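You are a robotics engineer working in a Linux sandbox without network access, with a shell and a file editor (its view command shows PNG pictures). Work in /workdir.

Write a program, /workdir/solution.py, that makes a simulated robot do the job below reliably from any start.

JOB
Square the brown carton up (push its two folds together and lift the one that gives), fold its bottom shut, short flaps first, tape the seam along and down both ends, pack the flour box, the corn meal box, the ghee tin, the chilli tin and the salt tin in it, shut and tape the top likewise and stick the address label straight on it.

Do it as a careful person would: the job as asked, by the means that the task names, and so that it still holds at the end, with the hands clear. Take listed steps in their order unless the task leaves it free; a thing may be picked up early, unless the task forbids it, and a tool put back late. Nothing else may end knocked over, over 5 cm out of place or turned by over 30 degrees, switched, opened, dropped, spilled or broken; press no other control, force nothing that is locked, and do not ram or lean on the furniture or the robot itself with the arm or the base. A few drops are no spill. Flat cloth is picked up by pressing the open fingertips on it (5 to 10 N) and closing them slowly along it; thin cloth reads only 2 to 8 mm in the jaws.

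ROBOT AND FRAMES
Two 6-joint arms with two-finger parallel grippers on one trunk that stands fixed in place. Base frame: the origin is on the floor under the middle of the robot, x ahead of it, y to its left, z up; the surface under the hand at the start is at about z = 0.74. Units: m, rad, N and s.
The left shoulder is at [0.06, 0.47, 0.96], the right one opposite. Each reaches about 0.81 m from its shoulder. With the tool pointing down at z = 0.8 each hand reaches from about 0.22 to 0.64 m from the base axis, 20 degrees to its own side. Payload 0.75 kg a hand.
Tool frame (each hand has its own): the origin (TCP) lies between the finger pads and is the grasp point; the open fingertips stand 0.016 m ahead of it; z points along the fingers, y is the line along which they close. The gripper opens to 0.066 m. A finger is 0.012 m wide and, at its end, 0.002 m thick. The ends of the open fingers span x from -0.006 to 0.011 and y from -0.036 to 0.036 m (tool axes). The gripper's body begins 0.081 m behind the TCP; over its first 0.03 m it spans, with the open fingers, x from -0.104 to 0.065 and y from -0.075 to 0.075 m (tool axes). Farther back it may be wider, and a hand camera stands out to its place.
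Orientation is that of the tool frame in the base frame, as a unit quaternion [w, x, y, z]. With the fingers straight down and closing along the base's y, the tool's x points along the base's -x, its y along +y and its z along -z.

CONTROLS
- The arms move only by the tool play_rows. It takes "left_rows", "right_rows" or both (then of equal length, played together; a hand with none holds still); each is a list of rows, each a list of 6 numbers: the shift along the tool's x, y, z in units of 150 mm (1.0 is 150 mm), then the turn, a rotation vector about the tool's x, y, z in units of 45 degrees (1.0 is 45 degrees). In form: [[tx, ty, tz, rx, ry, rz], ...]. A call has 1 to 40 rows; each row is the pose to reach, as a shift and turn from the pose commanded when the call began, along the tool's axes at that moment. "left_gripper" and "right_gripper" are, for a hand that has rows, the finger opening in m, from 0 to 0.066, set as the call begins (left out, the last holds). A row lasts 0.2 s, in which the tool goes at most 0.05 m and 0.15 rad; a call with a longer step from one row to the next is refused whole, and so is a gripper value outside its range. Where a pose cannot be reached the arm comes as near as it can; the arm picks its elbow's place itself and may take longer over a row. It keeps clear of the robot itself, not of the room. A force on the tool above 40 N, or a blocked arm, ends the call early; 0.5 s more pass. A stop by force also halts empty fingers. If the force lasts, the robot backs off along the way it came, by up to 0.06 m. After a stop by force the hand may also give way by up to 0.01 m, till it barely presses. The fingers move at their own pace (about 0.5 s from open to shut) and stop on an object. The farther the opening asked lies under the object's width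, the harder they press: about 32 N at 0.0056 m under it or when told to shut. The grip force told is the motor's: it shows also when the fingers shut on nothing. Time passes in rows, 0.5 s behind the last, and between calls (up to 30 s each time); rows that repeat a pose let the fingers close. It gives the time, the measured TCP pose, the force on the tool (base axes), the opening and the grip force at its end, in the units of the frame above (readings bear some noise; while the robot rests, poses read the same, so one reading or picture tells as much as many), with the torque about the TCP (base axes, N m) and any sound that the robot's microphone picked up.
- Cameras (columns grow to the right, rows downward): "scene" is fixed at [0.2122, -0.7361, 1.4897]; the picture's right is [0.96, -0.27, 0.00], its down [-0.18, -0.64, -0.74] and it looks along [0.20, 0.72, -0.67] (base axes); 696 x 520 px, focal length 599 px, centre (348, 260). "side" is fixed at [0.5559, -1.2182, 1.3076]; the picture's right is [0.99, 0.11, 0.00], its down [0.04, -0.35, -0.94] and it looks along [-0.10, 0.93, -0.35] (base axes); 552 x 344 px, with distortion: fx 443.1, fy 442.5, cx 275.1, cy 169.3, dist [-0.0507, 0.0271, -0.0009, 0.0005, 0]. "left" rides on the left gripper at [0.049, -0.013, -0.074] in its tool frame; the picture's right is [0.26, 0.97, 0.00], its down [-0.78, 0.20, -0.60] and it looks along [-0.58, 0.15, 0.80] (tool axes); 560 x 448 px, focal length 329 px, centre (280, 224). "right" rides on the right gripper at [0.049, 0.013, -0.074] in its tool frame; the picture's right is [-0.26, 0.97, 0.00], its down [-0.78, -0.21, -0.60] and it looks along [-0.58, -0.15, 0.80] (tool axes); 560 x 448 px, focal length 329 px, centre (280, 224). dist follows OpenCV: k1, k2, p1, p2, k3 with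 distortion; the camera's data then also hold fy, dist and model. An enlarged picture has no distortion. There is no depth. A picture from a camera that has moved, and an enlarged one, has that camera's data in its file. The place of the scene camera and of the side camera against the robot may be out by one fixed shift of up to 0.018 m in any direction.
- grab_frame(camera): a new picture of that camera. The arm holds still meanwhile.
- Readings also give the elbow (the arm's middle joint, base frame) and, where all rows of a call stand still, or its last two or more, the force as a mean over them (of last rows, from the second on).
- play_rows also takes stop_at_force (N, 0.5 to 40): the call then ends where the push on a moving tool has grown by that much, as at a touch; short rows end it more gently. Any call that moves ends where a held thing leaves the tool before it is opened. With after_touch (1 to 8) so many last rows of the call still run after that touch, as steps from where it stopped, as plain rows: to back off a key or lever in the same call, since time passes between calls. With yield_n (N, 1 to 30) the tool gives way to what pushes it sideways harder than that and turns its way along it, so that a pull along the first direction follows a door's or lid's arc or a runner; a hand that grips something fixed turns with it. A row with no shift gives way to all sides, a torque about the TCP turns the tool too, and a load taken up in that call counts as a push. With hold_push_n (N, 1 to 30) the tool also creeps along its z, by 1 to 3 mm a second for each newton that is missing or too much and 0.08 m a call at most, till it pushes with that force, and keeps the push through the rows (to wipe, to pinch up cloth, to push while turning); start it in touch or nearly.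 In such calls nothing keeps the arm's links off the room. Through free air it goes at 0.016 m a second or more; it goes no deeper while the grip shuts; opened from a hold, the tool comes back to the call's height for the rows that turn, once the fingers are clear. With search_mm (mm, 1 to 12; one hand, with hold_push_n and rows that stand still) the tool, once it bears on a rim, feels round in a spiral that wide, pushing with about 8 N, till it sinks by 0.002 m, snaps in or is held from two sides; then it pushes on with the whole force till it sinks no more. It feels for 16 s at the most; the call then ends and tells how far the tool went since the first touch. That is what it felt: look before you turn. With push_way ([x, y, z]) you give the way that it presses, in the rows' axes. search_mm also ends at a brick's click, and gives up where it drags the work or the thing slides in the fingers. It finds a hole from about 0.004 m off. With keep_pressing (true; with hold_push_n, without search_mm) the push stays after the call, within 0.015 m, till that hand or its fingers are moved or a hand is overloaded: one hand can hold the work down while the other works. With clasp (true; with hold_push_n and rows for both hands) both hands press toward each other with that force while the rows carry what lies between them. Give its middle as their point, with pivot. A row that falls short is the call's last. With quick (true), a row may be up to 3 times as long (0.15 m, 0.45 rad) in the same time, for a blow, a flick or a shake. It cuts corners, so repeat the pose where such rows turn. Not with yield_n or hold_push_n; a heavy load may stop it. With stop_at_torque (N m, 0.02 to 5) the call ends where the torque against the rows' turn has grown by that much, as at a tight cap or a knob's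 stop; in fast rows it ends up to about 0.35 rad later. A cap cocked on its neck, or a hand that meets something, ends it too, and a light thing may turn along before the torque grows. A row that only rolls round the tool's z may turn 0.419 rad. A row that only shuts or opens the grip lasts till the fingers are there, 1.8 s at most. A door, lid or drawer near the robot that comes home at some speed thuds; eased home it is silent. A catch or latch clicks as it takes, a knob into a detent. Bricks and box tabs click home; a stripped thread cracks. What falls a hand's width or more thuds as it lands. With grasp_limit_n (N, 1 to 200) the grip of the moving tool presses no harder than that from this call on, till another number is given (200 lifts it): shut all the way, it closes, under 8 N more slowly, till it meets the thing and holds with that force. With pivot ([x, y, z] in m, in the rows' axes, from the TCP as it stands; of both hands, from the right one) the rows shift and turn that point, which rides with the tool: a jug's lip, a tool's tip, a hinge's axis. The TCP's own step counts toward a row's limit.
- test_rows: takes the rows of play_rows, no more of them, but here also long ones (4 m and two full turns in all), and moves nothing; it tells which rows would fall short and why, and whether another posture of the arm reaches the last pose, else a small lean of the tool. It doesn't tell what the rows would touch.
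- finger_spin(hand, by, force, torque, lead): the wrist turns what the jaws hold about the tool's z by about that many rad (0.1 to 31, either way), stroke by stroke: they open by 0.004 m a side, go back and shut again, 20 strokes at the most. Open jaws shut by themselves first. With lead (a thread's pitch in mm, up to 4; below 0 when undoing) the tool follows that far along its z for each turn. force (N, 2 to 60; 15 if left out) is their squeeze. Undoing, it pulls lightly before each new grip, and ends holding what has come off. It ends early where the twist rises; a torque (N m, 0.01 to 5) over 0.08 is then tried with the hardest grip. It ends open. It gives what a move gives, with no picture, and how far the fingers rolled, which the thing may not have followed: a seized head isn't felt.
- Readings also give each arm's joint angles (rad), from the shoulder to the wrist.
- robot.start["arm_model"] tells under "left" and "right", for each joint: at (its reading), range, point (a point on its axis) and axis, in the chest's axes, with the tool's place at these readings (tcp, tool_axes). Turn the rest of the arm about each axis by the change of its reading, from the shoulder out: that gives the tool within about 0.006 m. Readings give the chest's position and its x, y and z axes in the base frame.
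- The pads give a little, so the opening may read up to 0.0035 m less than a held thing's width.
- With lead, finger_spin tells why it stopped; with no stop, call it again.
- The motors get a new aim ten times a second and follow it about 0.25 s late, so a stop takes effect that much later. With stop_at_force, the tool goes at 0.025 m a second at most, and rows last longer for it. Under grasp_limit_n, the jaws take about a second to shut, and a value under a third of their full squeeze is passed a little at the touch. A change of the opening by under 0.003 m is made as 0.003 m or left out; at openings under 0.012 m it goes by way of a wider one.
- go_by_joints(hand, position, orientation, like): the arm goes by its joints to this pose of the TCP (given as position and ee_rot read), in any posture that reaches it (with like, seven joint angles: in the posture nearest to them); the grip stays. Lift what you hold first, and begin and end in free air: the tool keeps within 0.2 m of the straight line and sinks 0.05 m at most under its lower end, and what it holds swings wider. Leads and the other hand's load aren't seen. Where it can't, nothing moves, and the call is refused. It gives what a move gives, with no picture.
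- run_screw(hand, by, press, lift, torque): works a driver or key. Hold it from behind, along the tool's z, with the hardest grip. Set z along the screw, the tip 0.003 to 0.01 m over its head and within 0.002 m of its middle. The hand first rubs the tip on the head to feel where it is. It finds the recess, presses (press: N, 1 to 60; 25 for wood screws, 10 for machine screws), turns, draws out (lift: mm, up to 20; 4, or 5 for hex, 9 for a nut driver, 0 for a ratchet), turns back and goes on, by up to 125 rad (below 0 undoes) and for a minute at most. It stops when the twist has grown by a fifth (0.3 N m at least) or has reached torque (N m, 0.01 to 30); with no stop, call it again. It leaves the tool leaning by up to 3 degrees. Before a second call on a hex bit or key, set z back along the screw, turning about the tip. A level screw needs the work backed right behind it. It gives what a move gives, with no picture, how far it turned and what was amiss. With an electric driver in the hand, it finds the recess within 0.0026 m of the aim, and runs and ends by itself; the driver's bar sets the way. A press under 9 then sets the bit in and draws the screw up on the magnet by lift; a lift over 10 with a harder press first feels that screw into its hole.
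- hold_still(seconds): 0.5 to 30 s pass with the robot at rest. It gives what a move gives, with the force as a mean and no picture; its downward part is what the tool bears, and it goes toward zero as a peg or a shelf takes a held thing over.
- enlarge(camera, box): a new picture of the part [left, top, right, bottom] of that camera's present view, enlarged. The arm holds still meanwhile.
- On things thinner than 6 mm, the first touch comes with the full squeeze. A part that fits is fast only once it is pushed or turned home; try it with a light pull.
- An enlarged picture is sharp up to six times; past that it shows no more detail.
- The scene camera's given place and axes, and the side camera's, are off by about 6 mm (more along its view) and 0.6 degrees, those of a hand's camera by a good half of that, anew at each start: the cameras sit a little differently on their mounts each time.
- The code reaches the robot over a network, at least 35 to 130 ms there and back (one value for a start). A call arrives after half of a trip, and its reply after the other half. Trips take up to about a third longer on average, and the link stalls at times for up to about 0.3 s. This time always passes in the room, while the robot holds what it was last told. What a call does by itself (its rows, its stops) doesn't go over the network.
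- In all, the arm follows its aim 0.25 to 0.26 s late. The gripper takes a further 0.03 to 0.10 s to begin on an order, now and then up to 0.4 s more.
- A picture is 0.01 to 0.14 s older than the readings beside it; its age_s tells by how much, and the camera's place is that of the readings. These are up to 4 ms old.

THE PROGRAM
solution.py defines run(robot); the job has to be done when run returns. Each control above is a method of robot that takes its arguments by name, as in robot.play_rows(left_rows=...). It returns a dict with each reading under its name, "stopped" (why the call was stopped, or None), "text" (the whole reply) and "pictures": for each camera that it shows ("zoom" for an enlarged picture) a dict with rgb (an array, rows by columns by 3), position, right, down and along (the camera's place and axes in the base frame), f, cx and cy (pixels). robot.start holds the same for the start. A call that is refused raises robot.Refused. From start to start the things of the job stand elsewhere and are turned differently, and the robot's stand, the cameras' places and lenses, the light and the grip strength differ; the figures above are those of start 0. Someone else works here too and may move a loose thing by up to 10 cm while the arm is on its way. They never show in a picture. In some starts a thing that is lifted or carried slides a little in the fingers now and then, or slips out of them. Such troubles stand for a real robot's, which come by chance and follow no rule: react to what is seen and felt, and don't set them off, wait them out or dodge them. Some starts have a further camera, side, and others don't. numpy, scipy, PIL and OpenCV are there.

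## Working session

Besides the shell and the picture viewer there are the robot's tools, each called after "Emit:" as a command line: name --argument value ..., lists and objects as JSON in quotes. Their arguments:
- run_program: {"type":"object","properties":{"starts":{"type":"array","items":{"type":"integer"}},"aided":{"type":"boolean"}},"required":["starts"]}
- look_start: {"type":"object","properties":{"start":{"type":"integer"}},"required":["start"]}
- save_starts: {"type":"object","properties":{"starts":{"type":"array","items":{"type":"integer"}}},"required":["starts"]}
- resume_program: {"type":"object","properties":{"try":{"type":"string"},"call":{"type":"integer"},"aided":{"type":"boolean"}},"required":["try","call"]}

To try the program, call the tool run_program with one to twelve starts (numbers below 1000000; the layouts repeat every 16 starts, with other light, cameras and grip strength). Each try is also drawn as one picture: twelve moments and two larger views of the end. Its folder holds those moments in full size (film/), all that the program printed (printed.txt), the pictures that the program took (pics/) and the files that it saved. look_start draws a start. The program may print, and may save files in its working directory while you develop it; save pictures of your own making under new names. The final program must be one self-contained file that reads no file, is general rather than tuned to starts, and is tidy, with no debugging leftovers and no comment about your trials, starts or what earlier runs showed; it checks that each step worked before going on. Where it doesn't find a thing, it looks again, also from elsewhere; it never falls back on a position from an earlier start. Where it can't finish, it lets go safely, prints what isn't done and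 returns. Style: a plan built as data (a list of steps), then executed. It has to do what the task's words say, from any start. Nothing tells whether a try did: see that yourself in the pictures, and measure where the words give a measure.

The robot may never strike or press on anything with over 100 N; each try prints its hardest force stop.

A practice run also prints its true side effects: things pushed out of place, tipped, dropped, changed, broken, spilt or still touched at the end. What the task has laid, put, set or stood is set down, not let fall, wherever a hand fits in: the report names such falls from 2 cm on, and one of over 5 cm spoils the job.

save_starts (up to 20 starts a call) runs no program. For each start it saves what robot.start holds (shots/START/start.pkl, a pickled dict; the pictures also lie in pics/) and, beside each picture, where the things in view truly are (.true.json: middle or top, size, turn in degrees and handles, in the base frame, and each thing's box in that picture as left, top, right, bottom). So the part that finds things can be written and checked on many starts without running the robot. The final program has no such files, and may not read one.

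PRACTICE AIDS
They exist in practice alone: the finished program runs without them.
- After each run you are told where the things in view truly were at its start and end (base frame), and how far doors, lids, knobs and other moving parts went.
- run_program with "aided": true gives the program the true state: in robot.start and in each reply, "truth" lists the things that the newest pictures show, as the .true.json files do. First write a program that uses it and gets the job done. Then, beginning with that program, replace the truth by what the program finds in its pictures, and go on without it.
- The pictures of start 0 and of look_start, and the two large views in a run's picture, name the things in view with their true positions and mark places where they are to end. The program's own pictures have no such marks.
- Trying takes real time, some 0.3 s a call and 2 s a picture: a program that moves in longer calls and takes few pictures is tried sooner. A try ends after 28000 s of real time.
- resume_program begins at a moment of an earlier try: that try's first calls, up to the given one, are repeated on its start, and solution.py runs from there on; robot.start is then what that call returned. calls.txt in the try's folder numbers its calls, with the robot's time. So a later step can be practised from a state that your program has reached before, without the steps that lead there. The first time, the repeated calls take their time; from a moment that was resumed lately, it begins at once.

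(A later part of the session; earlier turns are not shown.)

```bash
cd /workdir/dev && cat poses.py j2.py
```

```text
# ---------------------------------------------------------------- where the hands go on the carton
#
# The flat carton's frame has x toward the fold that gives. The box's frame stands on the table, with x along the
# seam toward its near end and y toward the right arm. Flap angles are in degrees from upright, inward.

HIGH, LOW = 0.1788, 0.105
ROLLER = np.array([0.141, -0.050, 0.0])
LABEL_ASIDE = 0.031
HOOK = 0.016


def folds_shift(angle):
    """How far the flat carton is pushed along by the time its short walls have risen to this angle."""
    return 0.1425 * (1 - math.cos(rad(min(angle, 90)))) * np.interp(angle, [25, 60], [0, 1])


def behind_fold(angle, out=0.0, up=0.0):
    """The left hand behind the fold that stays down, with the short walls at this angle."""
    z, lean = np.interp(angle, [25, 35, 88], [0.003, 0.005, 0.011]), np.interp(angle, [35, 88], [14, 48])
    return tip([folds_shift(angle) - 0.185 - out, 0, z + up], axes(slant(lean, X), x=-X))


def on_fold(angle, out=0.0, up=0.0, lean=13):
    """The right hand with one fingertip at the hinge of the fold that gives and the other on top of it."""
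    lean = np.interp(angle, [10, 45, 100, 137], [lean, 30, 30, 15])
    across = slant(90 + lean, -X)
    hinge = np.array([0.03 + folds_shift(angle) + SHORT * math.cos(rad(angle)) + out, 0, BOARD + SHORT * math.sin(rad(angle)) + up])
    return tip(hinge + HOOK / 2 * across, axes(slant(lean, -X), y=across))


def at_tube(side, away):
    """A hand against a short wall of the open tube, where it is well above the table before and after standing it up."""
    up = unit(UP - Y)
    return tip([side * (0.1086 + away), -0.04, 0.145], axes(-side * X - 0.25 * up, x=-up))


def by_flap(out, top, angle, radius, off):
    """The point at radius from a flap's hinge and off its outer face; out is the way that its wall faces."""
    t, short = rad(angle), abs(out[0]) > 0.5
    hinge = (top - 0.006) * UP + LONG / 2 * out if short else (top - 0.0025) * UP + SHORT / 2 * out
    return hinge + radius * (math.cos(t) * UP - math.sin(t) * out) + off * (math.sin(t) * UP + math.cos(t) * out)


def outward(kind, side):
    return side * X if kind == "short" else -side * Y


def bottom_flap(kind, side, angle, off=0.005):
    """A hand on the outside of a bottom flap."""
    out = outward(kind, side)
    if kind == "short":
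        R = axes(slant(np.interp(angle, [0, 60, 90, 130], [35, 30, 15, 8]), -out), y=X)
        return tip(by_flap(out, HIGH, angle, np.interp(angle, [0, 90, 130], [0.06, 0.047, 0.04]), off), R)
    return tip(by_flap(out, HIGH, angle, np.interp(angle, [30, 90], [0.064, 0.05]), off), axes(slant(50, -out), x=out))


def top_hand(kind, side, angle):
    """How a hand is turned, and how far it keeps aside, at a top flap."""
    out = outward(kind, side)
    if kind == "long":
        return axes(slant(np.interp(angle, [-12, 20, 70], [0, 20, 28]), -out), x=out), 0.032 * side * X
    if side > 0:
        return axes(slant(np.interp(angle, [-12, 10, 120], [5, 25, 15]), -X), x=-Y), -0.01 * Y
    return axes(unit(slant(22, -Y) + 0.1 * X), x=Y), -0.01 * Y


def top_flap(kind, side, angle, off=0.005):
    """A hand on the outside of a top flap."""
    out, (R, aside) = outward(kind, side), top_hand(kind, side, angle)
    if angle > 0:
        return tip(by_flap(out, LOW, angle, np.interp(angle, [30, 90], [0.062, 0.05 if kind == "long" else 0.045]), off) + aside, R)
    return tip(by_flap(out, LOW, angle, FLAP, 0) - 0.019 * UP + (off + 0.003) * out + aside, R)


def inside_flap(kind, side, angle, off=0.004):
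    """A hand on the inside of a top flap."""
    out, (R, aside) = outward(kind, side), top_hand(kind, side, 20)
    if kind == "long":
        R, aside = axes(slant(28, -out), x=out), 0 * X
        off += max(0, 0.017 * math.tan(rad(28 + angle)))
    return tip(by_flap(out, LOW, angle, np.interp(-angle, [90, 125], [0.06, 0.055]), -off) + aside, R)


def over_seam(top, z, s=0.035):
    """The left hand astride the seam, on both long flaps."""
    return tip([s, 0, top + z], axes(slant(20, -X), x=X))


def beside_seam(top, z):
    """The left hand on its own side of the lid, out of the gun's way."""
    return tip([0, -0.05, top + z], axes(slant(48, Y), x=-Y))


def presser(yaw, s, z):
    """The left hand with its fingertips on the far short flap and its body over the near one; yaw is the box's."""
    toward = heading(rad(146) - yaw + math.pi)
    return tip([s, -0.055, LOW - 0.006 + z], axes(slant(46, toward), x=np.cross(toward, UP)))


def at_side(side, away, z):
    """A hand that comes from above against a long wall."""
    return tip([0, -side * (0.0816 + away), z], axes(slant(30, side * Y), x=-side * Y))


def at_wall(side, away):
    """A hand that lies level against a long wall while the bottom is up."""
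    T = tip([0, -side * (0.0786 + away), 0], axes(slant(87, side * Y), x=-UP))
    return shifted(swung(T, np.zeros(3), Y, rad(45)), [0.035, 0, 0.145])


def on_gun(lean, x):
    """The right hand on the handle, in the frame of the gun: x toward the roller, z through the roll's hub."""
    return tip([x, -0.0167, -0.026], axes(slant(lean, X), y=-Y))


def gun_at(top, s, z, pitch, yaw=0, aside=0, tilt=11):
    """The gun with its roller at s along the seam and z over the lid, its handle pitched toward the near end and tilted to the right."""
    R = rotm(X, -rad(tilt)) @ rotm(UP, rad(yaw)) @ rotm(Y, rad(pitch)) @ np.column_stack([-UP, -X, Y])
    return pose(np.array([s, aside, top + z]) - R @ ROLLER, R)


def on_far_end(z, off=0.0):
    return -0.122 - off, z, np.interp(z, [-0.06, -0.01], [-4, 4]), 0, 0.004


def on_seam(s, off=0.0):
    return s, 0.016 + off, 11, 0, -0.002


def on_near_end(z, off=0.0):
    return 0.124 + off, z, 55, 12, -0.006, 6


def laying(angle, z=0.0):
    """The right hand with the label's near end, while its far end is on the lid and it slopes at this angle."""
    return tip([-0.057 + 0.104 * math.cos(rad(angle)), LABEL_ASIDE, LOW + 0.104 * math.sin(rad(angle)) + z], axes(slant(48, -X), y=-UP))


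def on_lid(s, z, aside=0.0):
    """A hand that presses on the label."""
    return tip([s, LABEL_ASIDE + aside, LOW + z], axes(slant(12, -Y), x=Y))


def both_hands(poses):
    return poses(1), poses(-1)


def lying(shear):
    """The box's frame, in that of the open tube, such that its short walls are where the hands take the tube's."""
    R = np.column_stack([-X, -UP, -Y])
    return pose([0.04 * math.tan(shear), 0, 0.0786 * math.cos(shear)] - R @ [0, 0, 0.1275], R)


def on_end(angle, height):
    """The box's frame, in the one that it had bottom up, when tipped over its far end with its middle at this height."""
    return pose(height * UP, rotm(Y, -rad(angle))) @ pose(-0.1 * UP)


def grip_of(name, lean):
    """The tool's pose on one of the goods, whose x axis points to the wrist's side."""
    return tip([0, 0, THINGS[name].size[2] - 0.019], axes(slant(lean, -X), x=X))


ON_LONG_FLAP = tip([0, -0.0768, HIGH + 0.045], axes(slant(35, -X), y=-Y))
ON_SHORT_FLAP = tip([0.105, 0, 0.03], axes(-slant(35, Y), y=-X))
ON_LABEL = tip([-0.047, 0, 0], axes(slant(52, X), y=-UP))
OVERTURNED = pose(HIGH * UP, rotm(Y, math.pi))
ON_HANDLE, SAGGED = on_gun(16, -0.044), on_gun(46, -0.038)
BEFORE_THE_FAR_END = (-0.15, 0.05, 8, 0, 0.035)
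GUN_PLACES = [BEFORE_THE_FAR_END, on_far_end(-0.07, 0.015), on_far_end(-0.01), (-0.124, 0.022, 8), on_seam(-0.086, 0.016), on_seam(0.116, 0.008),
              on_near_end(0.02, 0.008), on_near_end(-0.046, 0.018)]
SLOTS = [(level([-0.058, 0.031, 0.0072], rad(-40)), 15), (level([-0.058, -0.035, 0.0072], rad(40)), 15), (level([-0.008, 0, 0.0072], 0), 15),
         (level([0.053, 0, 0.0072], rad(90)), 0), (level([0.053, 0, 0.0492], rad(90)), 0)]

SQUARING = Work([behind_fold(2, 0.01), behind_fold(90), shifted(lying(0) @ at_tube(1, 0.035), 0.07 * X)],
                [on_fold(2, 0.007), on_fold(94), on_fold(137), shifted(lying(0) @ at_tube(-1, 0.035), 0.07 * X)], rim_points(0.36, 0.26), 0.085)
SHUTTING = Work(*both_hands(lambda side: [bottom_flap("short", side, a) for a in (0, 90, 150)] + [at_tube(side, 0.04)] + [ON_LONG_FLAP] * (side > 0)),
                rim_points(0.22, 0.17), 0.09)
TAPING = {top: Work([over_seam(top, 0.06), beside_seam(top, 0)], [gun_at(top, *place) @ SAGGED for place in GUN_PLACES],
                    np.vstack([rim_points(0.217, 0.157), [-0.2, 0, top]]), 0.055, True) for top in (HIGH, LOW)}
TAPING[HIGH].left.extend([bottom_flap("long", 1, 90), at_wall(1, 0.035), on_end(90, 0.1086) @ at_wall(1, 0.02)])
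TAPING[HIGH].right.extend([bottom_flap("long", -1, 90), at_wall(-1, 0.035), on_end(90, 0.1086) @ at_wall(-1, 0.04)])
PACKING = Work(*both_hands(lambda side: [place(kind, side, a) for kind in ("long", "short")
                                         for place, a in ((inside_flap, 0), (inside_flap, -102), (top_flap, -55), (top_flap, 90))]
                           + [shifted(F @ grip_of("ghee tin", lean), 0.13 * UP) for F, lean in SLOTS if side > 0]
                           + [OVERTURNED @ ON_SHORT_FLAP] * (side < 0)),
               np.vstack([rim_points(0.217, 0.157), rim_points(0.37, 0.15, 0.085), rim_points(0.21, 0.31, 0.085)]), 0.075)
LABELLING = Work([], [laying(50, 0.05), laying(0), on_lid(-0.05, 0.03), on_lid(0.05, 0.03)], rim_points(0.217, 0.157), 0.05)


# ---------------------------------------------------------------- squaring the carton up

def make_room(job):
    """Choose where each part of the job is done, and set aside the goods that stand in the way."""
    F, sites = job.box, job.sites
    sites["squaring"] = F if ready_to_square(job) else site(job, SQUARING, range(-105, -74, 10), F)
    sites["bottom"] = site(job, TAPING[HIGH], range(155, 171, 5), level([job.near + 0.14, 0.02, TABLE], rad(155)))
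    sites["shutting"] = site(job, SHUTTING, [90], sites["bottom"])
    sites["packing"] = site(job, PACKING, range(135, 171, 5), sites["bottom"])
    sites["top"] = site(job, TAPING[LOW], range(135, 171, 5), sites["packing"])
    sites["label"] = site(job, LABELLING, range(135, 171, 5), sites["top"])
    names = in_the_way(job)
    for name in names:
        taken, box = room_needed(job)
        set_aside(job, name, taken[taken[:, 2] < TABLE + 0.06], box)
    if names:
        measure_flat(job)


def room_needed(job):
    """Points that the carton and the left hand will take up in squaring it, and the rim of the open box in packing it."""
    sites = job.sites
    return (np.vstack([at(C, SQUARING.outline) for C in sliding_way(job, job.box, sites["squaring"])]
                      + [at(sites["squaring"], hand_points(SQUARING.left)), at(sites["shutting"], rim_points(0.26, 0.3))]),
            at(sites["packing"], rim_points(0.33, 0.27)))


def in_the_way(job, margin=0.015):
    """The goods that stand too near the room needed, from left to right."""
    taken, box = room_needed(job)
    return [name for name in sorted(GOODS, key=lambda name: -job.spots[name][1, 3])
            if clearance(taken, discs(job, [name])) < margin or np.linalg.norm(box - job.spots[name][:3, 3], axis=1).min() < 0.075 + margin]


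def ready_to_square(job):
    return suits(job, SQUARING, job.box) and abs(wrap(yaw_of(job.box) + math.pi / 2)) < rad(20)


def sliding_way(job, F, goal):
    """Frames from F to goal on which the flat carton stays off the table's far part."""
    way = [blend(F, goal, s) for s in np.linspace(0, 1, 9)]
    return [shifted(C, min(0, job.far + 0.003 - at(C, FLAT)[..., 0].max()) * X) for C in way]


def slide_flat(job):
    """Slide and turn the flat carton, with both hands pressing on it, to where it can be squared up."""
    for _ in range(6):
        F, goal = job.box, job.sites["squaring"]
        if ready_to_square(job):
            return
        turn = np.clip(wrap(yaw_of(goal) - yaw_of(F)), -1.2, 1.2)
        way = sliding_way(job, F, level(goal[:3, 3], yaw_of(F) + turn))
        across = F[:3, :3].T @ heading(math.pi / 2 - turn / 2)

        def hand(arm, C, z=0.0):
            p = at(C, np.clip(0.13 * arm.side * across - 0.03 * F[0, :3], [-0.14, -0.09, 0], [0.14, 0.09, 0])) + (0.008 + z) * UP
            out = (p - arm.shoulder) * [1, 1, 0]
            return tip(p, axes(slant(np.interp(np.linalg.norm(out), [0.55, 0.7], [12, 36]), unit(out)), x=-out))

        for arm in job.arms:
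            job.ready(arm, [hand(arm, F, 0.13)] + [hand(arm, C) for C in way])
        job.move({arm: hand(arm, F, 0.025) for arm in job.arms}, grips={job.L: 0, job.R: 0})
        job.settle(*job.arms)
        job.move({arm: hand(arm, F) for arm in job.arms}, pushes={arm: -6 * UP for arm in job.arms}, step=0.01)
        drag = {arm: 2.5 * unit(hand(arm, way[-1])[:3, 3] - hand(arm, way[-2])[:3, 3] + 1e-6) - 6 * UP for arm in job.arms}
        job.move({arm: [hand(arm, C) for C in way[1:]] for arm in job.arms}, pushes=drag, step=0.012, rest=1)
        brief("slid")  #D
        job.move({arm: hand(arm, way[-1], 0.015) for arm in job.arms}, step=0.008)
        job.move({arm: hand(arm, way[-1], 0.15) for arm in job.arms}, grips={job.L: 0.066, job.R: 0.066})
        job.box = way[-1]
        measure_flat(job)
    if margins(job, SQUARING, [job.box]).min() < -0.012:
        raise Trouble("the flat carton could not be slid to a clear place")


def lift_fold(job, lean):
    """Push the folds together, lift the one that gives and lead it up till the walls stand. Returns whether they do."""
    L, R, F = job.L, job.R, job.box
    ex = F[:3, 0]
    left, right = lambda *how: F @ behind_fold(*how), lambda angle, out=0, up=0: F @ on_fold(angle, out, up, lean)
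    span = lambda: np.linalg.norm(R.tips - L.tips)

    def lead(angles, force, down, step=0.01):
        low = angles[0] < 20
        stopped = job.move({L: [left(a) for a in angles], R: [right(a) for a in angles]}, step=step, rest=int(low),
                           pushes={L: force * ex - 1.5 * low * UP, R: -force * ex - down * UP})
        brief(f"to{angles[-1]} span={mm(span())} slack={mm((R.lag - L.lag) @ ex)}")  #D
        return not stopped and (R.lag - L.lag) @ ex < 0.022

    job.ready(L, [left(2, 0.01, 0.12), left(2), left(90)])
    job.ready(R, [right(2, 0.007, 0.12), right(2), right(94), right(137)])
    job.move({L: left(2, 0.01, 0.015), R: right(2, 0.007, 0.015)}, grips={L: 0.04, R: HOOK})
    job.settle(L, R)
    job.move({L: left(2, 0.008), R: right(2, 0.007)}, pushes={L: -1.5 * UP, R: -2 * UP}, step=0.008, rest=1)
    held, flat = lead([2], 8, 1.5, 0.008), span()
    if held and lead([10], 17, 0, 0.006) and lead([25, 35], 7, 2):
        if span() > flat - 0.008:
            lead([2], 4, 0)
        elif lead([45], 5, 3) and lead([58, 70, 80, 92], 4, 5):
            return True
    job.move({arm: shifted(arm.aim, -0.025 * arm.side * ex) for arm in job.arms}, step=0.008)
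    job.move({arm: shifted(arm.aim, 0.18 * UP) for arm in job.arms})
    return False


def break_in(job):
    """Lead the lifted fold on past square and hold it there, so that the walls stay standing."""
    L, R, F = job.L, job.R, job.box
    ex = F[:3, 0]
    job.move({R: F @ on_fold(94)}, pushes={R: -4 * ex - 8 * UP}, rest=1)
    brief("press")  #D
    job.move({L: [shifted(L.aim, -0.03 * ex + 0.04 * UP), shifted(L.aim, -0.14 * ex + 0.2 * UP)]})
    job.move({R: [F @ on_fold(a) for a in np.linspace(94, 137, 6)]}, pushes={R: -6 * UP}, step=0.008)
    brief("over")  #D
    job.wait(8)
    job.move({R: [F @ on_fold(a) for a in np.linspace(137, 94, 6)]}, pushes={R: -3 * UP}, step=0.008)
    brief("back")  #D
    job.move({R: [shifted(R.aim, 0.03 * ex + 0.012 * UP), shifted(R.aim, 0.05 * ex + 0.08 * UP)]}, step=0.012)
    brief("free")  #D


def tube(values):
    return placed(carton([0] * 4, [0] * 4, values[3], LYING))(values)


def square_up(job):
    slide_flat(job)
    F = job.box
    lifted = lift_fold(job, (13, 18, 10, 22, 15)[job.attempt])
    if lifted:
        break_in(job)
    job.move({}, grips={job.L: 0.066, job.R: 0.066})
    guess = values_of(shifted(F, 0.08 * F[:3, 0])) + [0.2] if lifted else values_of(F) + [rad(88)]
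    job.shear = measure(job, tube, guess, [0.03, 0.03, 0.15, 0.4], 0.15 * lifted, [3])[3]
    state("tube")  #D


# ---------------------------------------------------------------- turning and moving the box

def tumbling(E, goal, middle):
    """Frames on which the box turns about its middle from E to goal, just off the table."""
    corners = slab([0, 0, middle], [0.217, 0.157, 2 * middle])
    way = [blend(E @ pose(middle * UP), goal @ pose(middle * UP), s) @ pose(-middle * UP) for s in np.linspace(0, 1, 7)]
    return [shifted(C, (TABLE + 0.018 - at(C, corners)[:, 2].min()) * UP) for C in way] + [goal]


def carry_by_flap(job, arm, H, way):
    """Pinch a flap, with the tool at H in the box's frame, and lead the box through the frames of way."""
    poses = [C @ H for C in way]
    job.ready(arm, [shifted(backed(poses[0], 0.075), 0.06 * UP), backed(poses[0], 0.07)] + poses)
    job.move({arm: backed(poses[0], 0.065)}, grips={arm: 0.055})
    job.settle(arm)
    job.move({arm: poses[0]}, step=0.015)
    job.move({}, grips={arm: 0}, rest=3, grasp_limit_n=200)
    brief("pinch", arm.name[0].upper())  #D
    held = 0.0006 < arm.gap < 0.007 and not job.move({arm: poses[1:-1]}, step=0.015, turn=0.08)
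    brief("over", arm.name[0].upper())  #D
    if held:
        job.move({arm: poses[-1]}, step=0.008, rest=1)
        brief("down", arm.name[0].upper())  #D
    job.move({}, grips={arm: 0.035}, rest=2)
    job.move({arm: [backed(arm.aim, 0.07), shifted(backed(arm.aim, 0.08), 0.04 * UP)]}, step=0.02)
    job.move({}, grips={arm: 0.066})
    return held


def clasp(job, hand, way, gap):
    """Take the box between both hands, at hand(side, away) in its frame, and lead it through the frames of way."""
    arms = job.arms
    hands = lambda C, away=0: {arm: C @ hand(arm.side, away) for arm in arms}
    squeeze = lambda C: {arm: 6 * (hands(C)[arm] - hands(C, 1)[arm])[:3, 3] for arm in arms}
    for arm in arms:
        beside = hands(way[0], 0.035)[arm]
        job.ready(arm, [shifted(beside, 0.12 * UP), beside] + [hands(C)[arm] for C in way])
    job.move(hands(way[0], 0.03), grips={arm: gap for arm in arms})
    job.settle(*arms)
    stopped = job.move(hands(way[0]), pushes=squeeze(way[0]), step=0.01)
    brief("clasp")  #D
    held = not stopped and sum(arm.lag @ arm.push / 6 for arm in arms) > -0.014
    if held:
        job.move({arm: [hands(C)[arm] for C in way[1:-1]] for arm in arms}, pushes=squeeze(way[-1]), step=0.015, turn=0.08)
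        brief("over")  #D
        job.move(hands(way[-1]), pushes=squeeze(way[-1]), step=0.008, turn=0.08)
        brief("down")  #D
    C = way[-1 if held else 0]
    job.move(hands(C, 0.015), step=0.006)
    job.move({arm: [T, shifted(T, (TABLE + 0.27 - T[2, 3]) * UP)] for arm, T in hands(C, 0.045).items()})
    job.move({}, grips={arm: 0.066 for arm in arms})
    return held


def stand_up(job):
    """Stand the tube on its top flaps, so that its bottom is up."""
    E, goal = job.box @ lying(job.shear), job.sites["shutting"]
    if clasp(job, at_tube, [E] + tumbling(E, goal, 0.1275), 0.042):
        measure_box(job, goal, 0, 0)
    else:
        job.shear = measure(job, tube, values_of(job.box) + [job.shear], [0.03, 0.03, 0.15, 0.4], 0.15, [3])[3]


def well_placed(job, goal, work):
    B = job.box
    return abs(wrap(yaw_of(B) - yaw_of(goal))) < rad(9) and (suits(job, work, B) or apart(B, goal)[0] < 0.008)


def shift_open_box(job, name, work):
    """Carry the box, bottom up, by a long flap to the site of this name unless it is near enough."""
    goal = job.sites[name]
    for _ in range(3):
        B = job.box
        if well_placed(job, goal, work):
            return
        way = [B] + [shifted(blend(B, goal, s), 0.012 * UP) for s in np.linspace(0, 1, 5)] + [goal]
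        measure_box(job, goal if carry_by_flap(job, job.L, ON_LONG_FLAP, way) else B, 0, job.flaps[2:].mean())
    if margins(job, work, [job.box]).min() < -0.015:
        raise Trouble("the box could not be brought to a good place")


def shift_box(job, name, work):
    """Bring the box, between both hands, to the site of this name unless it is near enough."""
    goal = job.sites[name]
    hand = lambda side, away: at_side(side, away, 0.065 if job.upright else 0.135)
    for _ in range(3):
        B = job.box
        if well_placed(job, goal, work):
            return
        way = [B] + [shifted(blend(B, goal, s), 0.008 * (not job.upright) * UP) for s in np.linspace(0, 1, 5)] + [goal]
        measure_box(job, goal if clasp(job, hand, way, 0.066) else B, job.flaps[:2].mean(), job.flaps[2:].mean())
    if margins(job, work, [job.box]).min() < -0.015:
        raise Trouble("the box could not be brought to a good place")


# ---------------------------------------------------------------- flaps

def follow(job, arms, stages, place, normal, force=None):
    """Lead hands through stages (angle, more force), each pushing along its normal with what it takes to keep up."""
    force = force or {arm: 0.0 for arm in arms}
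    for angle, more in stages:
        n = {arm: normal(arm, angle) for arm in arms}
        if job.move({arm: place(arm, angle) for arm in arms}, pushes={arm: (force[arm] + more) * n[arm] for arm in arms}, step=0.012):
            raise Trouble("a hand was stopped at a flap")
        for arm in arms:
            force[arm] = np.clip(force[arm] + more + 0.8 * (arm.lag @ n[arm]) / arm.give(n[arm]), 0, 14)
        state(f"{angle} " + " ".join(f"{force[arm]:.1f} {mm(arm.lag)}" for arm in arms)) if VERBOSE or (angle, more) == stages[-1] else 0  #D
    return force


def inward(B, kind):
    """The way to push a flap shut, by hand and angle."""
    return lambda arm, a: B[:3, :3] @ -(math.cos(rad(max(a, 0))) * outward(kind, arm.side) + math.sin(rad(max(a, 0))) * UP)


FOLDING = [(0, 1), (8, 4), (16, 1), (25, 0), (35, 0), (48, 0), (62, 0), (76, 0), (90, 0)]


def fold_bottom(job, kind, beyond, hold):
    """Fold a pair of the bottom's flaps in and on through the angles beyond, and hold them there for some seconds."""
    B, arms = job.box, job.arms
    place = lambda arm, angle, off=0.005: B @ bottom_flap(kind, arm.side, angle, off)
    for arm in arms:
        job.ready(arm, [shifted(place(arm, 0, 0.035), 0.05 * UP)] + [place(arm, a) for a in [0, 45, 90] + beyond])
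    job.move({arm: place(arm, 0, 0.03) for arm in arms}, grips={arm: 0.05 * (kind == "long") for arm in arms})
    job.settle(*arms)
    follow(job, arms, FOLDING + [(a, 0) for a in beyond], place, inward(B, kind))
    job.wait(hold)
    back = [(120, 0.005), (90, 0.005), (80, 0.03)] if kind == "short" else [(60, 0.005), (30, 0.02), (10, 0.035)]
    job.move({arm: [place(arm, *way) for way in back] for arm in arms}, step=0.02)
    job.move({arm: shifted(arm.aim, (TABLE + 0.29 - arm.tips[2]) * UP) for arm in arms})
    job.move({}, grips={arm: 0.066 for arm in arms})
    state("off")  #D


def fold_bottom_short(job):
    shift_open_box(job, "shutting", SHUTTING)
    fold_bottom(job, "short", [105, 120, 135, 150], 10)
    measure_box(job, job.box, 0, 88)


def fold_bottom_long(job):
    if abs(job.flaps[0]) < 15:
        shift_open_box(job, "bottom", TAPING[HIGH])
    fold_bottom(job, "long", [90], 6)
    measure_box(job, job.box, 48, 88)
```

```bash
cd /workdir/dev && cat j0.py j1.py plan.py
```

```text
# ---------------------------------------------------------------- finding things

GOODS = ("flour box", "corn meal box", "ghee tin", "chilli tin", "salt tin")
ARM_DOUBT = [0.012, 0.012, 0.015, 0.03, 0.03, 0.05] + [0.006] * 3 + [0.002] * 3
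PLATFORM = 0.17


class Job(Bot):
    """The robot, and what it has found out about the things on the table."""

    def __init__(self, robot):
        super().__init__(robot)
        self.box = self.shear = self.flaps = self.views = None
        self.near = self.far = None
        self.grip = self.gun_home = None
        self.spots, self.sites, self.packed = {}, {}, set()
        self.tipped = self.upright = self.unbroken = self.has_gun = False
        self.attempt = 0

    def view(self, arm):
        return View(self.robot.grab_frame(camera=arm.name)["pictures"][arm.name], arm)

    def aim_at(self, arm, target, lean=15, distance=0.36, swing=0):
        """The pose for a picture of target from the side of the arm's shoulder, or as near to that as the arm reaches."""
        target = np.array([*target[:2], TABLE + 0.02])
        for turn, more in itertools.product((swing, 0, 30, -30), (0, 10, -10, 20, -20, 30)):
            out = heading(math.atan2(*(target - arm.shoulder)[1::-1]) + rad(turn))
            T = arm.gaze(target - distance * slant(lean + more, out), target, -out)
            hand = at(T, HAND)
            if 0.25 < arm.span(T) < REACH and arm.elbow_out(T) < ELBOW_ROOM and hand[:, 0].min() > 0.08 and hand[:, 1].max() < arm.wall - 0.02:
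                return T
        log("      NO LOOK", mm(target))  #D
        return arm.park

    def look(self, arm, target, *how):
        self.ready(arm, [self.aim_at(arm, target, *how)])
        return self.view(arm)

    def park(self, *arms):
        for arm in arms or self.arms:
            self.ready(arm, [arm.park])

    def wait(self, seconds):
        self.took(self.robot.hold_still(seconds=seconds))


def cardboard(views):
    return [view.colour("brown") * (1 - view.colour("orange")) for view in views]


def spot_flat_carton(job):
    """Roughly where the flat carton lies, give or take a half turn."""
    views = []
    for arm in job.arms:
        views.append(job.look(arm, [0.42, 0.06 + 0.12 * job.attempt * arm.side], 25, 0.42))
        job.park(arm)
    masks = cardboard(views)
    seeds = [[*p, a] for p in blobs(views, masks, TABLE, 0.3) for a in np.radians(range(0, 180, 15))]
    return search(placed([FLAT.reshape(-1, 3)]), seeds, [0.02, 0.02, 0.1], views, masks)[:1]


def varied_looks(arm, target, count=7):
    """Poses that show target and differ in their joint angles as much as can be."""
    found = []
    for x, y, z, roll in itertools.product((0.24, 0.33, 0.42), (-0.06, 0.06, 0.18, 0.3), (1.08, 1.15), range(-120, 121, 40)):
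        T = arm.gaze(np.array([x, target[1] + arm.side * y, z]), target, -heading(rad(roll)))
        hand = at(T, HAND)
        if hand[:, 2].min() > 0.93 and 0.15 < hand[:, 0].min() and hand[:, 0].max() < target[0] + 0.1 and arm.span(T) < REACH and arm.elbow_out(T) < ELBOW_ROOM:
            q, miss = arm.ik(T, [0.8, 0.3, 1.3, 0, 1.3, 0.5], 20)
            if miss < 3e-4 and q[4] > 0 and arm.room(q, [T]) > 0.3:
                found.append((q, T))
    chosen = found[:1]
    while len(chosen) < min(count, len(found)):
        chosen.append(max(found, key=lambda f: min(np.linalg.norm((f[0] - q) * [2, 2, 2, 1, 1.5, 0.6]) for q, _ in chosen)))
    return [T for _, T in sorted(chosen, key=lambda f: f[0][5])]


def calibrate(job):
    """Find the flat carton, and from many views of it by how much the joints' readings and the cameras are out."""
    job.park()
    job.move({}, grips={job.L: 0.066, job.R: 0.066})
    errors = lambda x, arm: np.split(x[3:15] if arm is job.L else x[15:], 2)
    for guess in spot_flat_carton(job):
        views = []
        for arm in job.arms:
            for T in varied_looks(arm, np.array([*guess[:2], TABLE])):
                job.ready(arm, [T])
                views.append(job.view(arm))
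            job.park(arm)
        masks, cameras = cardboard(views), lambda x: [view.placed(*errors(x, view.arm)) for view in views]
        x, share, n = max((fit(placed(FLAT), np.r_[guess - [0, 0, half], np.zeros(24)], [0.05, 0.05, 0.2] + 2 * ARM_DOUBT, views, masks,
                               (60, 45, 32, 24, 16, 12, 8, 6, 4, 4, 4), cameras) for half in (0, math.pi)), key=lambda f: f[1])
        log("   calibrated", x[:3], round(share, 2), n, mm(x[3:15]), mm(x[15:]))  #D
        if share > 0.7:
            for arm in job.arms:
                arm.calibrate(*errors(x, arm))
            for view, camera in zip(views, cameras(x)):
                view.camera = camera
            job.box = level([*x[:2], TABLE], x[2])
            check_flat(job)  #D
            job.near = -table_edge(views, -X, (-0.46, -0.15), (-0.4, 0.6), -PLATFORM)
            job.far = max(job.near + 0.36, at(job.box, FLAT)[..., 0].max())


def may_lie(job, name):
    """A test of whether a thing may be at a place, given where the others are."""
    def test(p):
        others = [F for other, F in job.spots.items() if other != name and F[2, 3] == TABLE]
        side = p[1] > -0.05 if name in GOODS else p[1] < (job.spots["tape gun"][1, 3] - 0.05 if name == "label" else 0)
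        return side and p[0] > job.near - 0.02 and all(np.linalg.norm(p - F[:2, 3]) > 0.04 for F in others)
    return test


def seek(job, name, views=()):
    """Find a thing: in the views at hand, else where it was seen last, else all over its side of the table."""
    arm = job.L if name in GOODS else job.R
    targets = [[x, y] for y in ((0.3, 0.5, 0.12) if arm is job.L else (-0.2, -0.4)) for x in (0.3, 0.46, 0.62)]
    looks = [(job.spots[name][:2, 3], 15, 0.34, swing) for swing in (0, 45) if name in job.spots]
    looks += [(target, lean, 0.38, swing) for lean, swing in ((20, 0), (30, -30 * arm.side)) for target in targets]
    F = find(name, views, may_lie(job, name))
    while F is None and looks:
        F = find(name, [job.look(arm, *looks.pop(0))], may_lie(job, name))
    if F is None:
        raise Trouble(f"the {name} was not found")
    job.spots[name] = F
    check_spot(job, name)  #D
    return F


def survey(job):
    """Find the goods, the tape gun, the label and the table's left edge, where a wall may stand."""
    views = [job.look(job.L, [job.near + x, y], 20, 0.38) for x, y in ((0.12, 0.28), (0.12, 0.5), (0.35, 0.5), (0.35, 0.28))]
    job.L.wall = table_edge(views, Y, (0.5, 0.85), (job.near, job.near + 0.4), job.L.wall)
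    for name in GOODS:
        job.L.wall = max(job.L.wall, seek(job, name, views)[1, 3] + 0.08)
    job.park(job.L)
    views = [job.look(job.R, [job.near + 0.25, y], 20, 0.38) for y in (-0.2, -0.38)]
    for name in ("tape gun", "label"):
        seek(job, name, views)
    job.park(job.R)


def around(guess):
    """Values of x, y and yaw round those of guess."""
    return [np.r_[guess[:2] + d, guess[2] + a] for d in itertools.product((-0.12, -0.06, 0, 0.06, 0.12), repeat=2) for a in (-0.4, 0, 0.4)]


def measure(job, shape, guess, doubt, height, hinges=()):
    """Look at the carton with both hands and fit shape to it; the first three values are its x, y and yaw."""
    guess = np.array(guess, float)
    for attempt in range(3):
        job.views, middle = [], np.array([*guess[:2], TABLE + height / 2])
        for arm in job.arms:
            eye = [max(middle[0] - 0.1, 0.24) + 0.03 * attempt, middle[1] + arm.side * 0.27, TABLE + 0.33 + 0.4 * height]
            job.ready(arm, [arm.gaze(np.array(eye), middle)])
            job.views.append(job.view(arm))
        masks, start = cardboard(job.views), guess
        for _ in range(4):
            x, share, n = fit(shape, start, doubt, job.views, masks, (30, 22, 16, 12, 8, 6, 5, 5))
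            log("   measure", mm(x[:2]), np.degrees(x[2:]).round(1), round(share, 2), n, "views", job.views[0].n)  #D
            start = swing(coverage(shape, job.views, masks), x, hinges)
            if start is x and share > 0.55 and n > 60:
                job.box = level([*x[:2], TABLE], x[2])
                return x
            if share < 0.45 or start is x:
                seeds = [np.r_[place, rest[3:]] for place in around(guess) for rest in (guess, start)]
                start = search(shape, seeds, [0.02, 0.02, 0.1] + [0] * (len(guess) - 3), job.views, masks)[0]
        guess = start
    raise Trouble("the carton could not be measured")


def values_of(F):
    return [*F[:2, 3], yaw_of(F)]


def measure_flat(job):
    """Find the flat carton again."""
    measure(job, placed(FLAT), values_of(job.box), [0.03, 0.03, 0.15], 0)
    check_flat(job)  #D
    return job.box


def standing(job):
    """The shape of the standing box: x, y, yaw, the angles of its left, right, near and far upper flaps, and shear."""
    return lambda v: placed(carton([v[3], v[5], v[4], v[6]], [job.upright * math.pi / 2] * 4, v[7]))(v)


def measure_box(job, B, long, short):
    """Find the standing box near B, and the angles of its upper flaps, which should be near these."""
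    guess = values_of(B) + [rad(long), rad(long), rad(short), rad(short), 0]
    doubt = [0.03, 0.03, 0.15, 0.2, 0.2] + [0.05 if short > 80 else 0.2] * 2 + [0.02 if job.upright else 0.1]
    job.flaps = np.degrees(measure(job, standing(job), guess, doubt, 0.16 if job.upright else 0.25, range(3, 7))[3:7])
    check_box(job)  #D


def watch_box(job, view):
    """A function that tells where the box has gone since this view, from a new picture of the same hand in the same place."""
    B, shape = job.box, placed(standing(job)([0, 0, 0, *np.radians(job.flaps), 0]) - TABLE * UP)

    def seen(guess, view):
        masks = cardboard([view])
        for start in (lambda: guess, lambda: search(shape, around(guess), [0.02, 0.02, 0.1], [view], masks)[0]):
            x, share, n = fit(shape, start(), [0.03, 0.03, 0.15], [view], masks, (22, 16, 12, 8, 6, 5, 5))
            log("      watch", mm(x[:2]), round(deg(x[2]), 1), round(share, 2), n)  #D
            if share > 0.6 and n > 40:
                return x
        return guess

    first = last = seen(np.array(values_of(B)), view)

    def frame():
        nonlocal last
        last = seen(last, job.view(view.arm))
        x = values_of(B) + last - first
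        job.box = level([*x[:2], TABLE], x[2])
        return job.box

    return frame


# ---------------------------------------------------------------- room to work

BOX_DISCS = [(x, 0, 0.036, 0.042) for x in (-0.027, 0, 0.027)]
DISCS = {
    "flour box": BOX_DISCS, "corn meal box": BOX_DISCS,
    "ghee tin": [(0, 0, 0.027, 0.042)], "chilli tin": [(0, 0, 0.023, 0.036)], "salt tin": [(0, 0, 0.023, 0.036)],
    "tape gun": [(0.035, 0.009, 0.056, 0.058), (0.1, -0.03, 0.025, 0.058), (0.14, -0.05, 0.018, 0.058)]
    + [(x, -0.017, 0.015, 0.046) for x in np.arange(-0.145, -0.02, 0.02)],
    "label": [(0.026, 0, 0.08, 0.078), (-0.03, 0, 0.048, 0.078)],
}
GUN_RESERVE = 0.033
HAND_AT_GUN = np.array([[x, 0.04, 0] for x in (-0.06, -0.08, -0.1)])
FINGERS = np.array([[x, s * y, z] for s in (-1, 1) for x, y, z in ((0, 0.036, TIP), (0.011, 0.038, 0), (-0.011, 0.038, 0),
                                                                   (0.018, 0.044, -0.025), (-0.018, 0.044, -0.025), (0, 0.055, -0.05))])


def discs(job, names):
    """These things as upright discs: x, y, radius and top."""
    return np.array([[*at(job.spots[name], [x, y, 0])[:2], r, TABLE + top] for name in names for x, y, r, top in DISCS[name]] + [[9, 9, 0, 0]])


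def clearance(points, obstacles):
    beside = np.linalg.norm(points[..., None, :2] - obstacles[:, :2], axis=-1) - obstacles[:, 2]
    return np.maximum(beside, points[..., None, 2] - obstacles[:, 3]).min((-1, -2))


def rim_points(long, wide, z=0.0):
    """Points round a rectangle."""
    ts = np.linspace(-0.5, 0.5, 9)
    return np.array([[long * a, wide * b, z] for t in ts for s in (-0.5, 0.5) for a, b in ((t, s), (s, t))])


def hand_points(poses):
    return np.concatenate([at(T, np.vstack([FINGERS, HAND[2:]])) for T in poses])


Work = collections.namedtuple("Work", "left right outline support uses_gun", defaults=[False])


def margins(job, work, frames):
    """By how much, at each of these frames, the work stays in reach, on the table and clear of gun, label and robot."""
    frames = np.array(frames)
    world = lambda p: np.einsum("nij,pj->npi", frames[:, :3, :3], np.array(p)) + frames[:, None, :3, 3]
    outline = world(work.outline)
    points = np.concatenate([outline, world(hand_points(work.left + work.right))], 1)
    reach = [REACH - np.linalg.norm(world([at(T, [0, 0, -0.2]) for T in poses]) - arm.shoulder, axis=2).max(1)
             for arm, poses in zip(job.arms, (work.left, work.right)) if poses]
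    if work.uses_gun:
        reach[1] -= GUN_RESERVE
        reach.append(clearance(outline, np.array([[*p[:2], 0.018, 9] for p in at(job.spots["tape gun"], HAND_AT_GUN)])))
    return np.array(reach + [frames[:, 0, 3] - job.near - work.support, job.far + 0.01 - outline[..., 0].max(1),
                             np.maximum(points[..., 0] - PLATFORM, points[..., 2] - 0.84).min(1) - 0.005,
                             clearance(points, discs(job, ("tape gun", "label"))) - 0.008])


def suits(job, work, F):
    return margins(job, work, [F]).min() > 0


def site(job, work, yaws, liked):
    """The frame that leaves the work the widest margin and, of those with enough, lies nearest to the one liked."""
    frames = [level([x, y, TABLE], rad(a)) for x in np.arange(job.near + work.support - 0.02, job.far - 0.1, 0.01)
              for y in np.arange(-0.08, 0.22, 0.01) for a in yaws]
    least = np.concatenate([margins(job, work, frames[i:i + 200]).min(0) for i in range(0, len(frames), 200)])
    far = [np.linalg.norm(F[:2, 3] - liked[:2, 3]) + 0.15 * abs(wrap(yaw_of(F) - yaw_of(liked))) for F in frames]
    best = frames[np.argmax(np.minimum(least, 0.012) - 0.05 * np.array(far))]
    log("   site", mm(best[:2, 3]), round(deg(yaw_of(best))), mm(margins(job, work, [best])[:, 0]))  #D
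    return best


# ---------------------------------------------------------------- the goods

def facing(job, name, lean):
    """The frame of one of the goods, turned as far as it looks the same, that leaves the hand most room."""
    F, L = job.spots[name], job.L
    home = math.atan2(*(L.shoulder - F[:3, 3])[1::-1])
    turns = np.radians(range(-90, 91, 15)) if "tin" in name else wrap(yaw_of(F) - home + np.array([0, math.pi]))
    others = discs(job, [other for other in job.spots if other != name])
    if job.upright:
        others = np.vstack([others, [[*p[:2], 0.01, TABLE + 0.15] for p in at(job.box, rim_points(0.33, 0.27))]])

    def merit(turn):
        T = level(F[:3, 3], home + turn) @ grip_of(name, lean)
        body = at(T, HAND[2:])
        off_the_robot = np.maximum(body[:, 0] - PLATFORM, body[:, 2] - 0.88).min()
        room = clearance(hand_points([T]), others), REACH - L.span(T), 2 * off_the_robot, L.wall - 0.01 - body[:, 1].max()
        return min(*room, 0.015) - 0.005 * abs(turn)

    return level(F[:3, 3], home + max(turns, key=merit))


def within_reach(job, T):
    """T, leant by up to 8 degrees about the fingertips if that brings the wrist within reach."""
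    out = np.cross(UP, T[:3, 3] - job.L.shoulder)
    for lean in (0, 3, 6, 8):
        leant = swung(T, at(T, [0, 0, TIP]), out, -rad(lean))
        if job.L.span(leant) < REACH - 0.005:
            break
    return leant


def above(arm, T, height):
    """T raised by height, and drawn in toward the shoulder as far as the arm needs."""
    return arm.drawn_in(shifted(T, height * UP), REACH)


def draw_near(job, name):
    """Slide a thing that is out of the grip's reach toward the shoulder, with the shut fingers on its top."""
    L, F = job.L, job.spots[name]
    out = unit((F[:3, 3] - L.shoulder) * [1, 1, 0])
    T = tip(F[:3, 3] + THINGS[name].size[2] * UP, axes(slant(38, out), x=-out))
    way = np.linalg.norm((F[:3, 3] - L.shoulder)[:2]) - 0.56
    job.ready(L, [shifted(T, 0.08 * UP - 0.06 * out), T, shifted(T, -way * out)])
    job.move({L: shifted(T, 0.02 * UP)}, grips={L: 0})
    job.settle(L)
    job.move({L: T}, pushes={L: -5 * UP}, step=0.008)
    job.move({L: shifted(T, -way * out)}, pushes={L: -5 * UP - 3 * out}, step=0.01)
    job.move({L: shifted(L.aim, 0.08 * UP)}, grips={L: 0.066})
    job.spots[name] = shifted(F, -way * out)


def pick(job, name, lean):
    """Take one of the goods in the left hand. Returns its frame as it was taken and the tool's pose in that, or None."""
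    L, H = job.L, grip_of(name, lean)
    seek(job, name)
    F = facing(job, name, lean)
    if L.span(within_reach(job, F @ H)) > REACH + 0.004:
        return draw_near(job, name)
    T = within_reach(job, F @ H)
    job.ready(L, [above(L, T, 0.15), T])
    job.move({L: above(L, T, 0.05)}, grips={L: 0.066})
    F = track(name, job.view(L), F)
    if F is None:
        job.move({L: above(L, T, 0.15)})
        return None
    job.spots[name], T = F, within_reach(job, F @ H)
    job.settle(L)
    job.move({L: [above(L, T, 0.035), T]}, step=0.012)
    brief("at " + name, "L", False)  #D
    if abs(L.lag[2]) < 0.008:
        job.move({}, grips={L: 0}, rest=5, grasp_limit_n=15)
        brief("shut", "L", False)  #D
        if holds(job, name):
            return F, shifted(inv(F) @ T, -(L.lag @ F[:3, :3]) * [1, 0, 1])
    job.move({}, grips={L: 0.066}, rest=2)
    job.move({L: above(L, T, 0.15)})
    return None


def holds(job, name):
    return abs(job.L.gap - THINGS[name].size[1] + 0.001) < 0.005


def set_down(job, name, goal, H, height):
    """Lower what the left hand holds at H from this height to the frame goal(), and let go there. Returns whether it could."""
    L = job.L
    for _ in range(3):
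        for _ in range(2):
            G = goal()
            T, rise = within_reach(job, G @ H), TABLE + height - G[2, 3]
            job.ready(L, [above(L, T, rise), T])
            if not holds(job, name):
                return False
        job.settle(L)
        job.move({L: shifted(T, 0.006 * UP)}, step=0.012)
        job.move({L: T}, pushes={L: -2.5 * UP}, step=0.008, rest=1)
        brief("down " + name, "L")  #D
        if not holds(job, name):
            return False
        if L.tips[2] < at(T, [0, 0, TIP])[2] + 0.02:
            L.hold(None)
            job.move({L: L.T}, grips={L: min(L.gap + 0.01, 0.066)}, rest=2)
            job.move({L: above(L, T, 0.05)}, step=0.015)
            job.move({L: above(L, T, max(rise, 0.12))})
            job.spots[name] = G
            return True
        job.move({L: above(L, T, rise)}, step=0.02)
    return False


def transfer(job, name, goal, lean, height):
    """Bring one of the goods to the frame goal(its present frame), over everything up to this height."""
    L = job.L
    for _ in range(6):
        F, H = pick(job, name, lean) or (None, None)
        if F is None:
            continue
        L.hold(1.2)
        job.move({L: above(L, F @ H, 0.03)}, step=0.012)
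        if holds(job, name):
            job.move({L: above(L, F @ H, height)}, step=0.02)
        if holds(job, name) and set_down(job, name, lambda: goal(F), H, height):
            return
        if holds(job, name):
            set_down(job, name, lambda: F, H, height)
        L.hold(None)
        job.move({L: above(L, L.aim, max(TABLE + 0.2 - L.tips[2], 0.0))}, grips={L: 0.066})
    raise Trouble(f"the {name} could not be picked up and carried")


def set_aside(job, name, taken, box):
    """Move one of the goods to the nearest spot that is clear of the points taken, of the box and of the others."""
    def goal(F):
        others = discs(job, [other for other in GOODS if other != name])
        size = THINGS[name].size[0] / 2
        spots = np.array([[x, y, TABLE] for x in np.arange(max(job.near + 0.02 + size, 0.29), 0.58, 0.01)
                          for y in np.arange(0.3, job.L.wall - 0.1, 0.01)])
        gaps = np.minimum.reduce([clearance(spots[:, None], others) - size - 0.035,
                                  np.linalg.norm(spots[:, None, :2] - taken[:, :2], axis=2).min(1) - size - 0.025,
                                  np.linalg.norm(spots[:, None, :2] - box[:, :2], axis=2).min(1) - 0.11])
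        best = np.argmax(np.minimum(gaps, 0.015) - 0.03 * np.linalg.norm(spots - F[:3, 3], axis=1))
        log("   aside", name, mm(spots[best]), mm(gaps[best]))  #D
        return level(spots[best], yaw_of(F))

    transfer(job, name, goal, 0, 0.065)


# ---------------------------------------------------------------- the plan

def flaps(long=(-90, 120), short=(-90, 120)):
    """A check that the upper flaps, as last measured, lie within these ranges of angles."""
    return lambda job: all(low < angle < high for angle, (low, high) in zip(job.flaps, (long, long, short, short)))


def let_go(job):
    """Put the tape gun back, take the hands off whatever they touch, and park them."""
    if job.has_gun and holds_gun(job):
        job.move({job.R: shifted(job.R.aim, max(TABLE + 0.3 - job.R.tips[2], 0) * UP)}, step=0.02)
        put_gun_back(job)
    for arm in job.arms:
        arm.hold(None)
        job.move({arm: arm.aim}, grips={arm: min(arm.gap + 0.015, 0.066)}, rest=2)
        job.move({arm: above(arm, arm.aim, max(TABLE + 0.28 - arm.tips[2], 0))}, step=0.02)
    job.park()


Step = collections.namedtuple("Step", "name act worked tries")
PLAN = [
    Step("find the carton", calibrate, lambda job: job.box is not None, 3),
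    Step("find the other things", survey, lambda job: len(job.spots) == len(THINGS), 1),
    Step("make room", make_room, lambda job: not in_the_way(job, -0.01), 2),
    Step("square the carton up", square_up, lambda job: abs(job.shear) < rad(28), 5),
    Step("stand it bottom up", stand_up, lambda job: job.flaps is not None, 3),
    Step("fold the bottom's short flaps", fold_bottom_short, flaps(short=(50, 120)), 3),
    Step("fold the bottom's long flaps", fold_bottom_long, flaps(long=(30, 100), short=(50, 120)), 3),
    Step("tape the bottom", tape_bottom, taped, 3),
    Step("tip the box onto its end", tip_over, lambda job: job.tipped, 3),
    Step("stand it on its bottom", set_upright, lambda job: job.upright, 3),
    Step("open its top wide", open_wide, flaps(long=(-90, -30), short=(-90, -30)), 3),
    Step("pack the goods", pack, lambda job: len(job.packed) == len(GOODS), 1),
    Step("fold the top's short flaps", fold_top_short, flaps(short=(20, 120)), 3),
    Step("fold the top's long flaps", fold_top_long, flaps(long=(25, 100), short=(20, 120)), 3),
    Step("tape the top", tape_top, taped, 3),
    Step("stick the label on", stick_label, labelled, 1),
]


def carry_out(job, step):
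    for attempt in range(step.tries):
        job.attempt = attempt
        step.act(job)
        if step.worked(job):
            return
        log("   CHECK FAILED", step.name)  #D
    raise Trouble("it did not come out right")


def run(robot):
    job, to_do = Job(robot), list(PLAN)
    try:
        while to_do:
            carry_out(job, to_do[0])
            to_do.pop(0)
        job.park()
    except (Trouble, robot.Refused) as trouble:
        with contextlib.suppress(Trouble, robot.Refused):
            let_go(job)
        print(f"Stopped: {trouble}. Not done: {'; '.join(step.name for step in to_do) or 'park the hands'}.")
```

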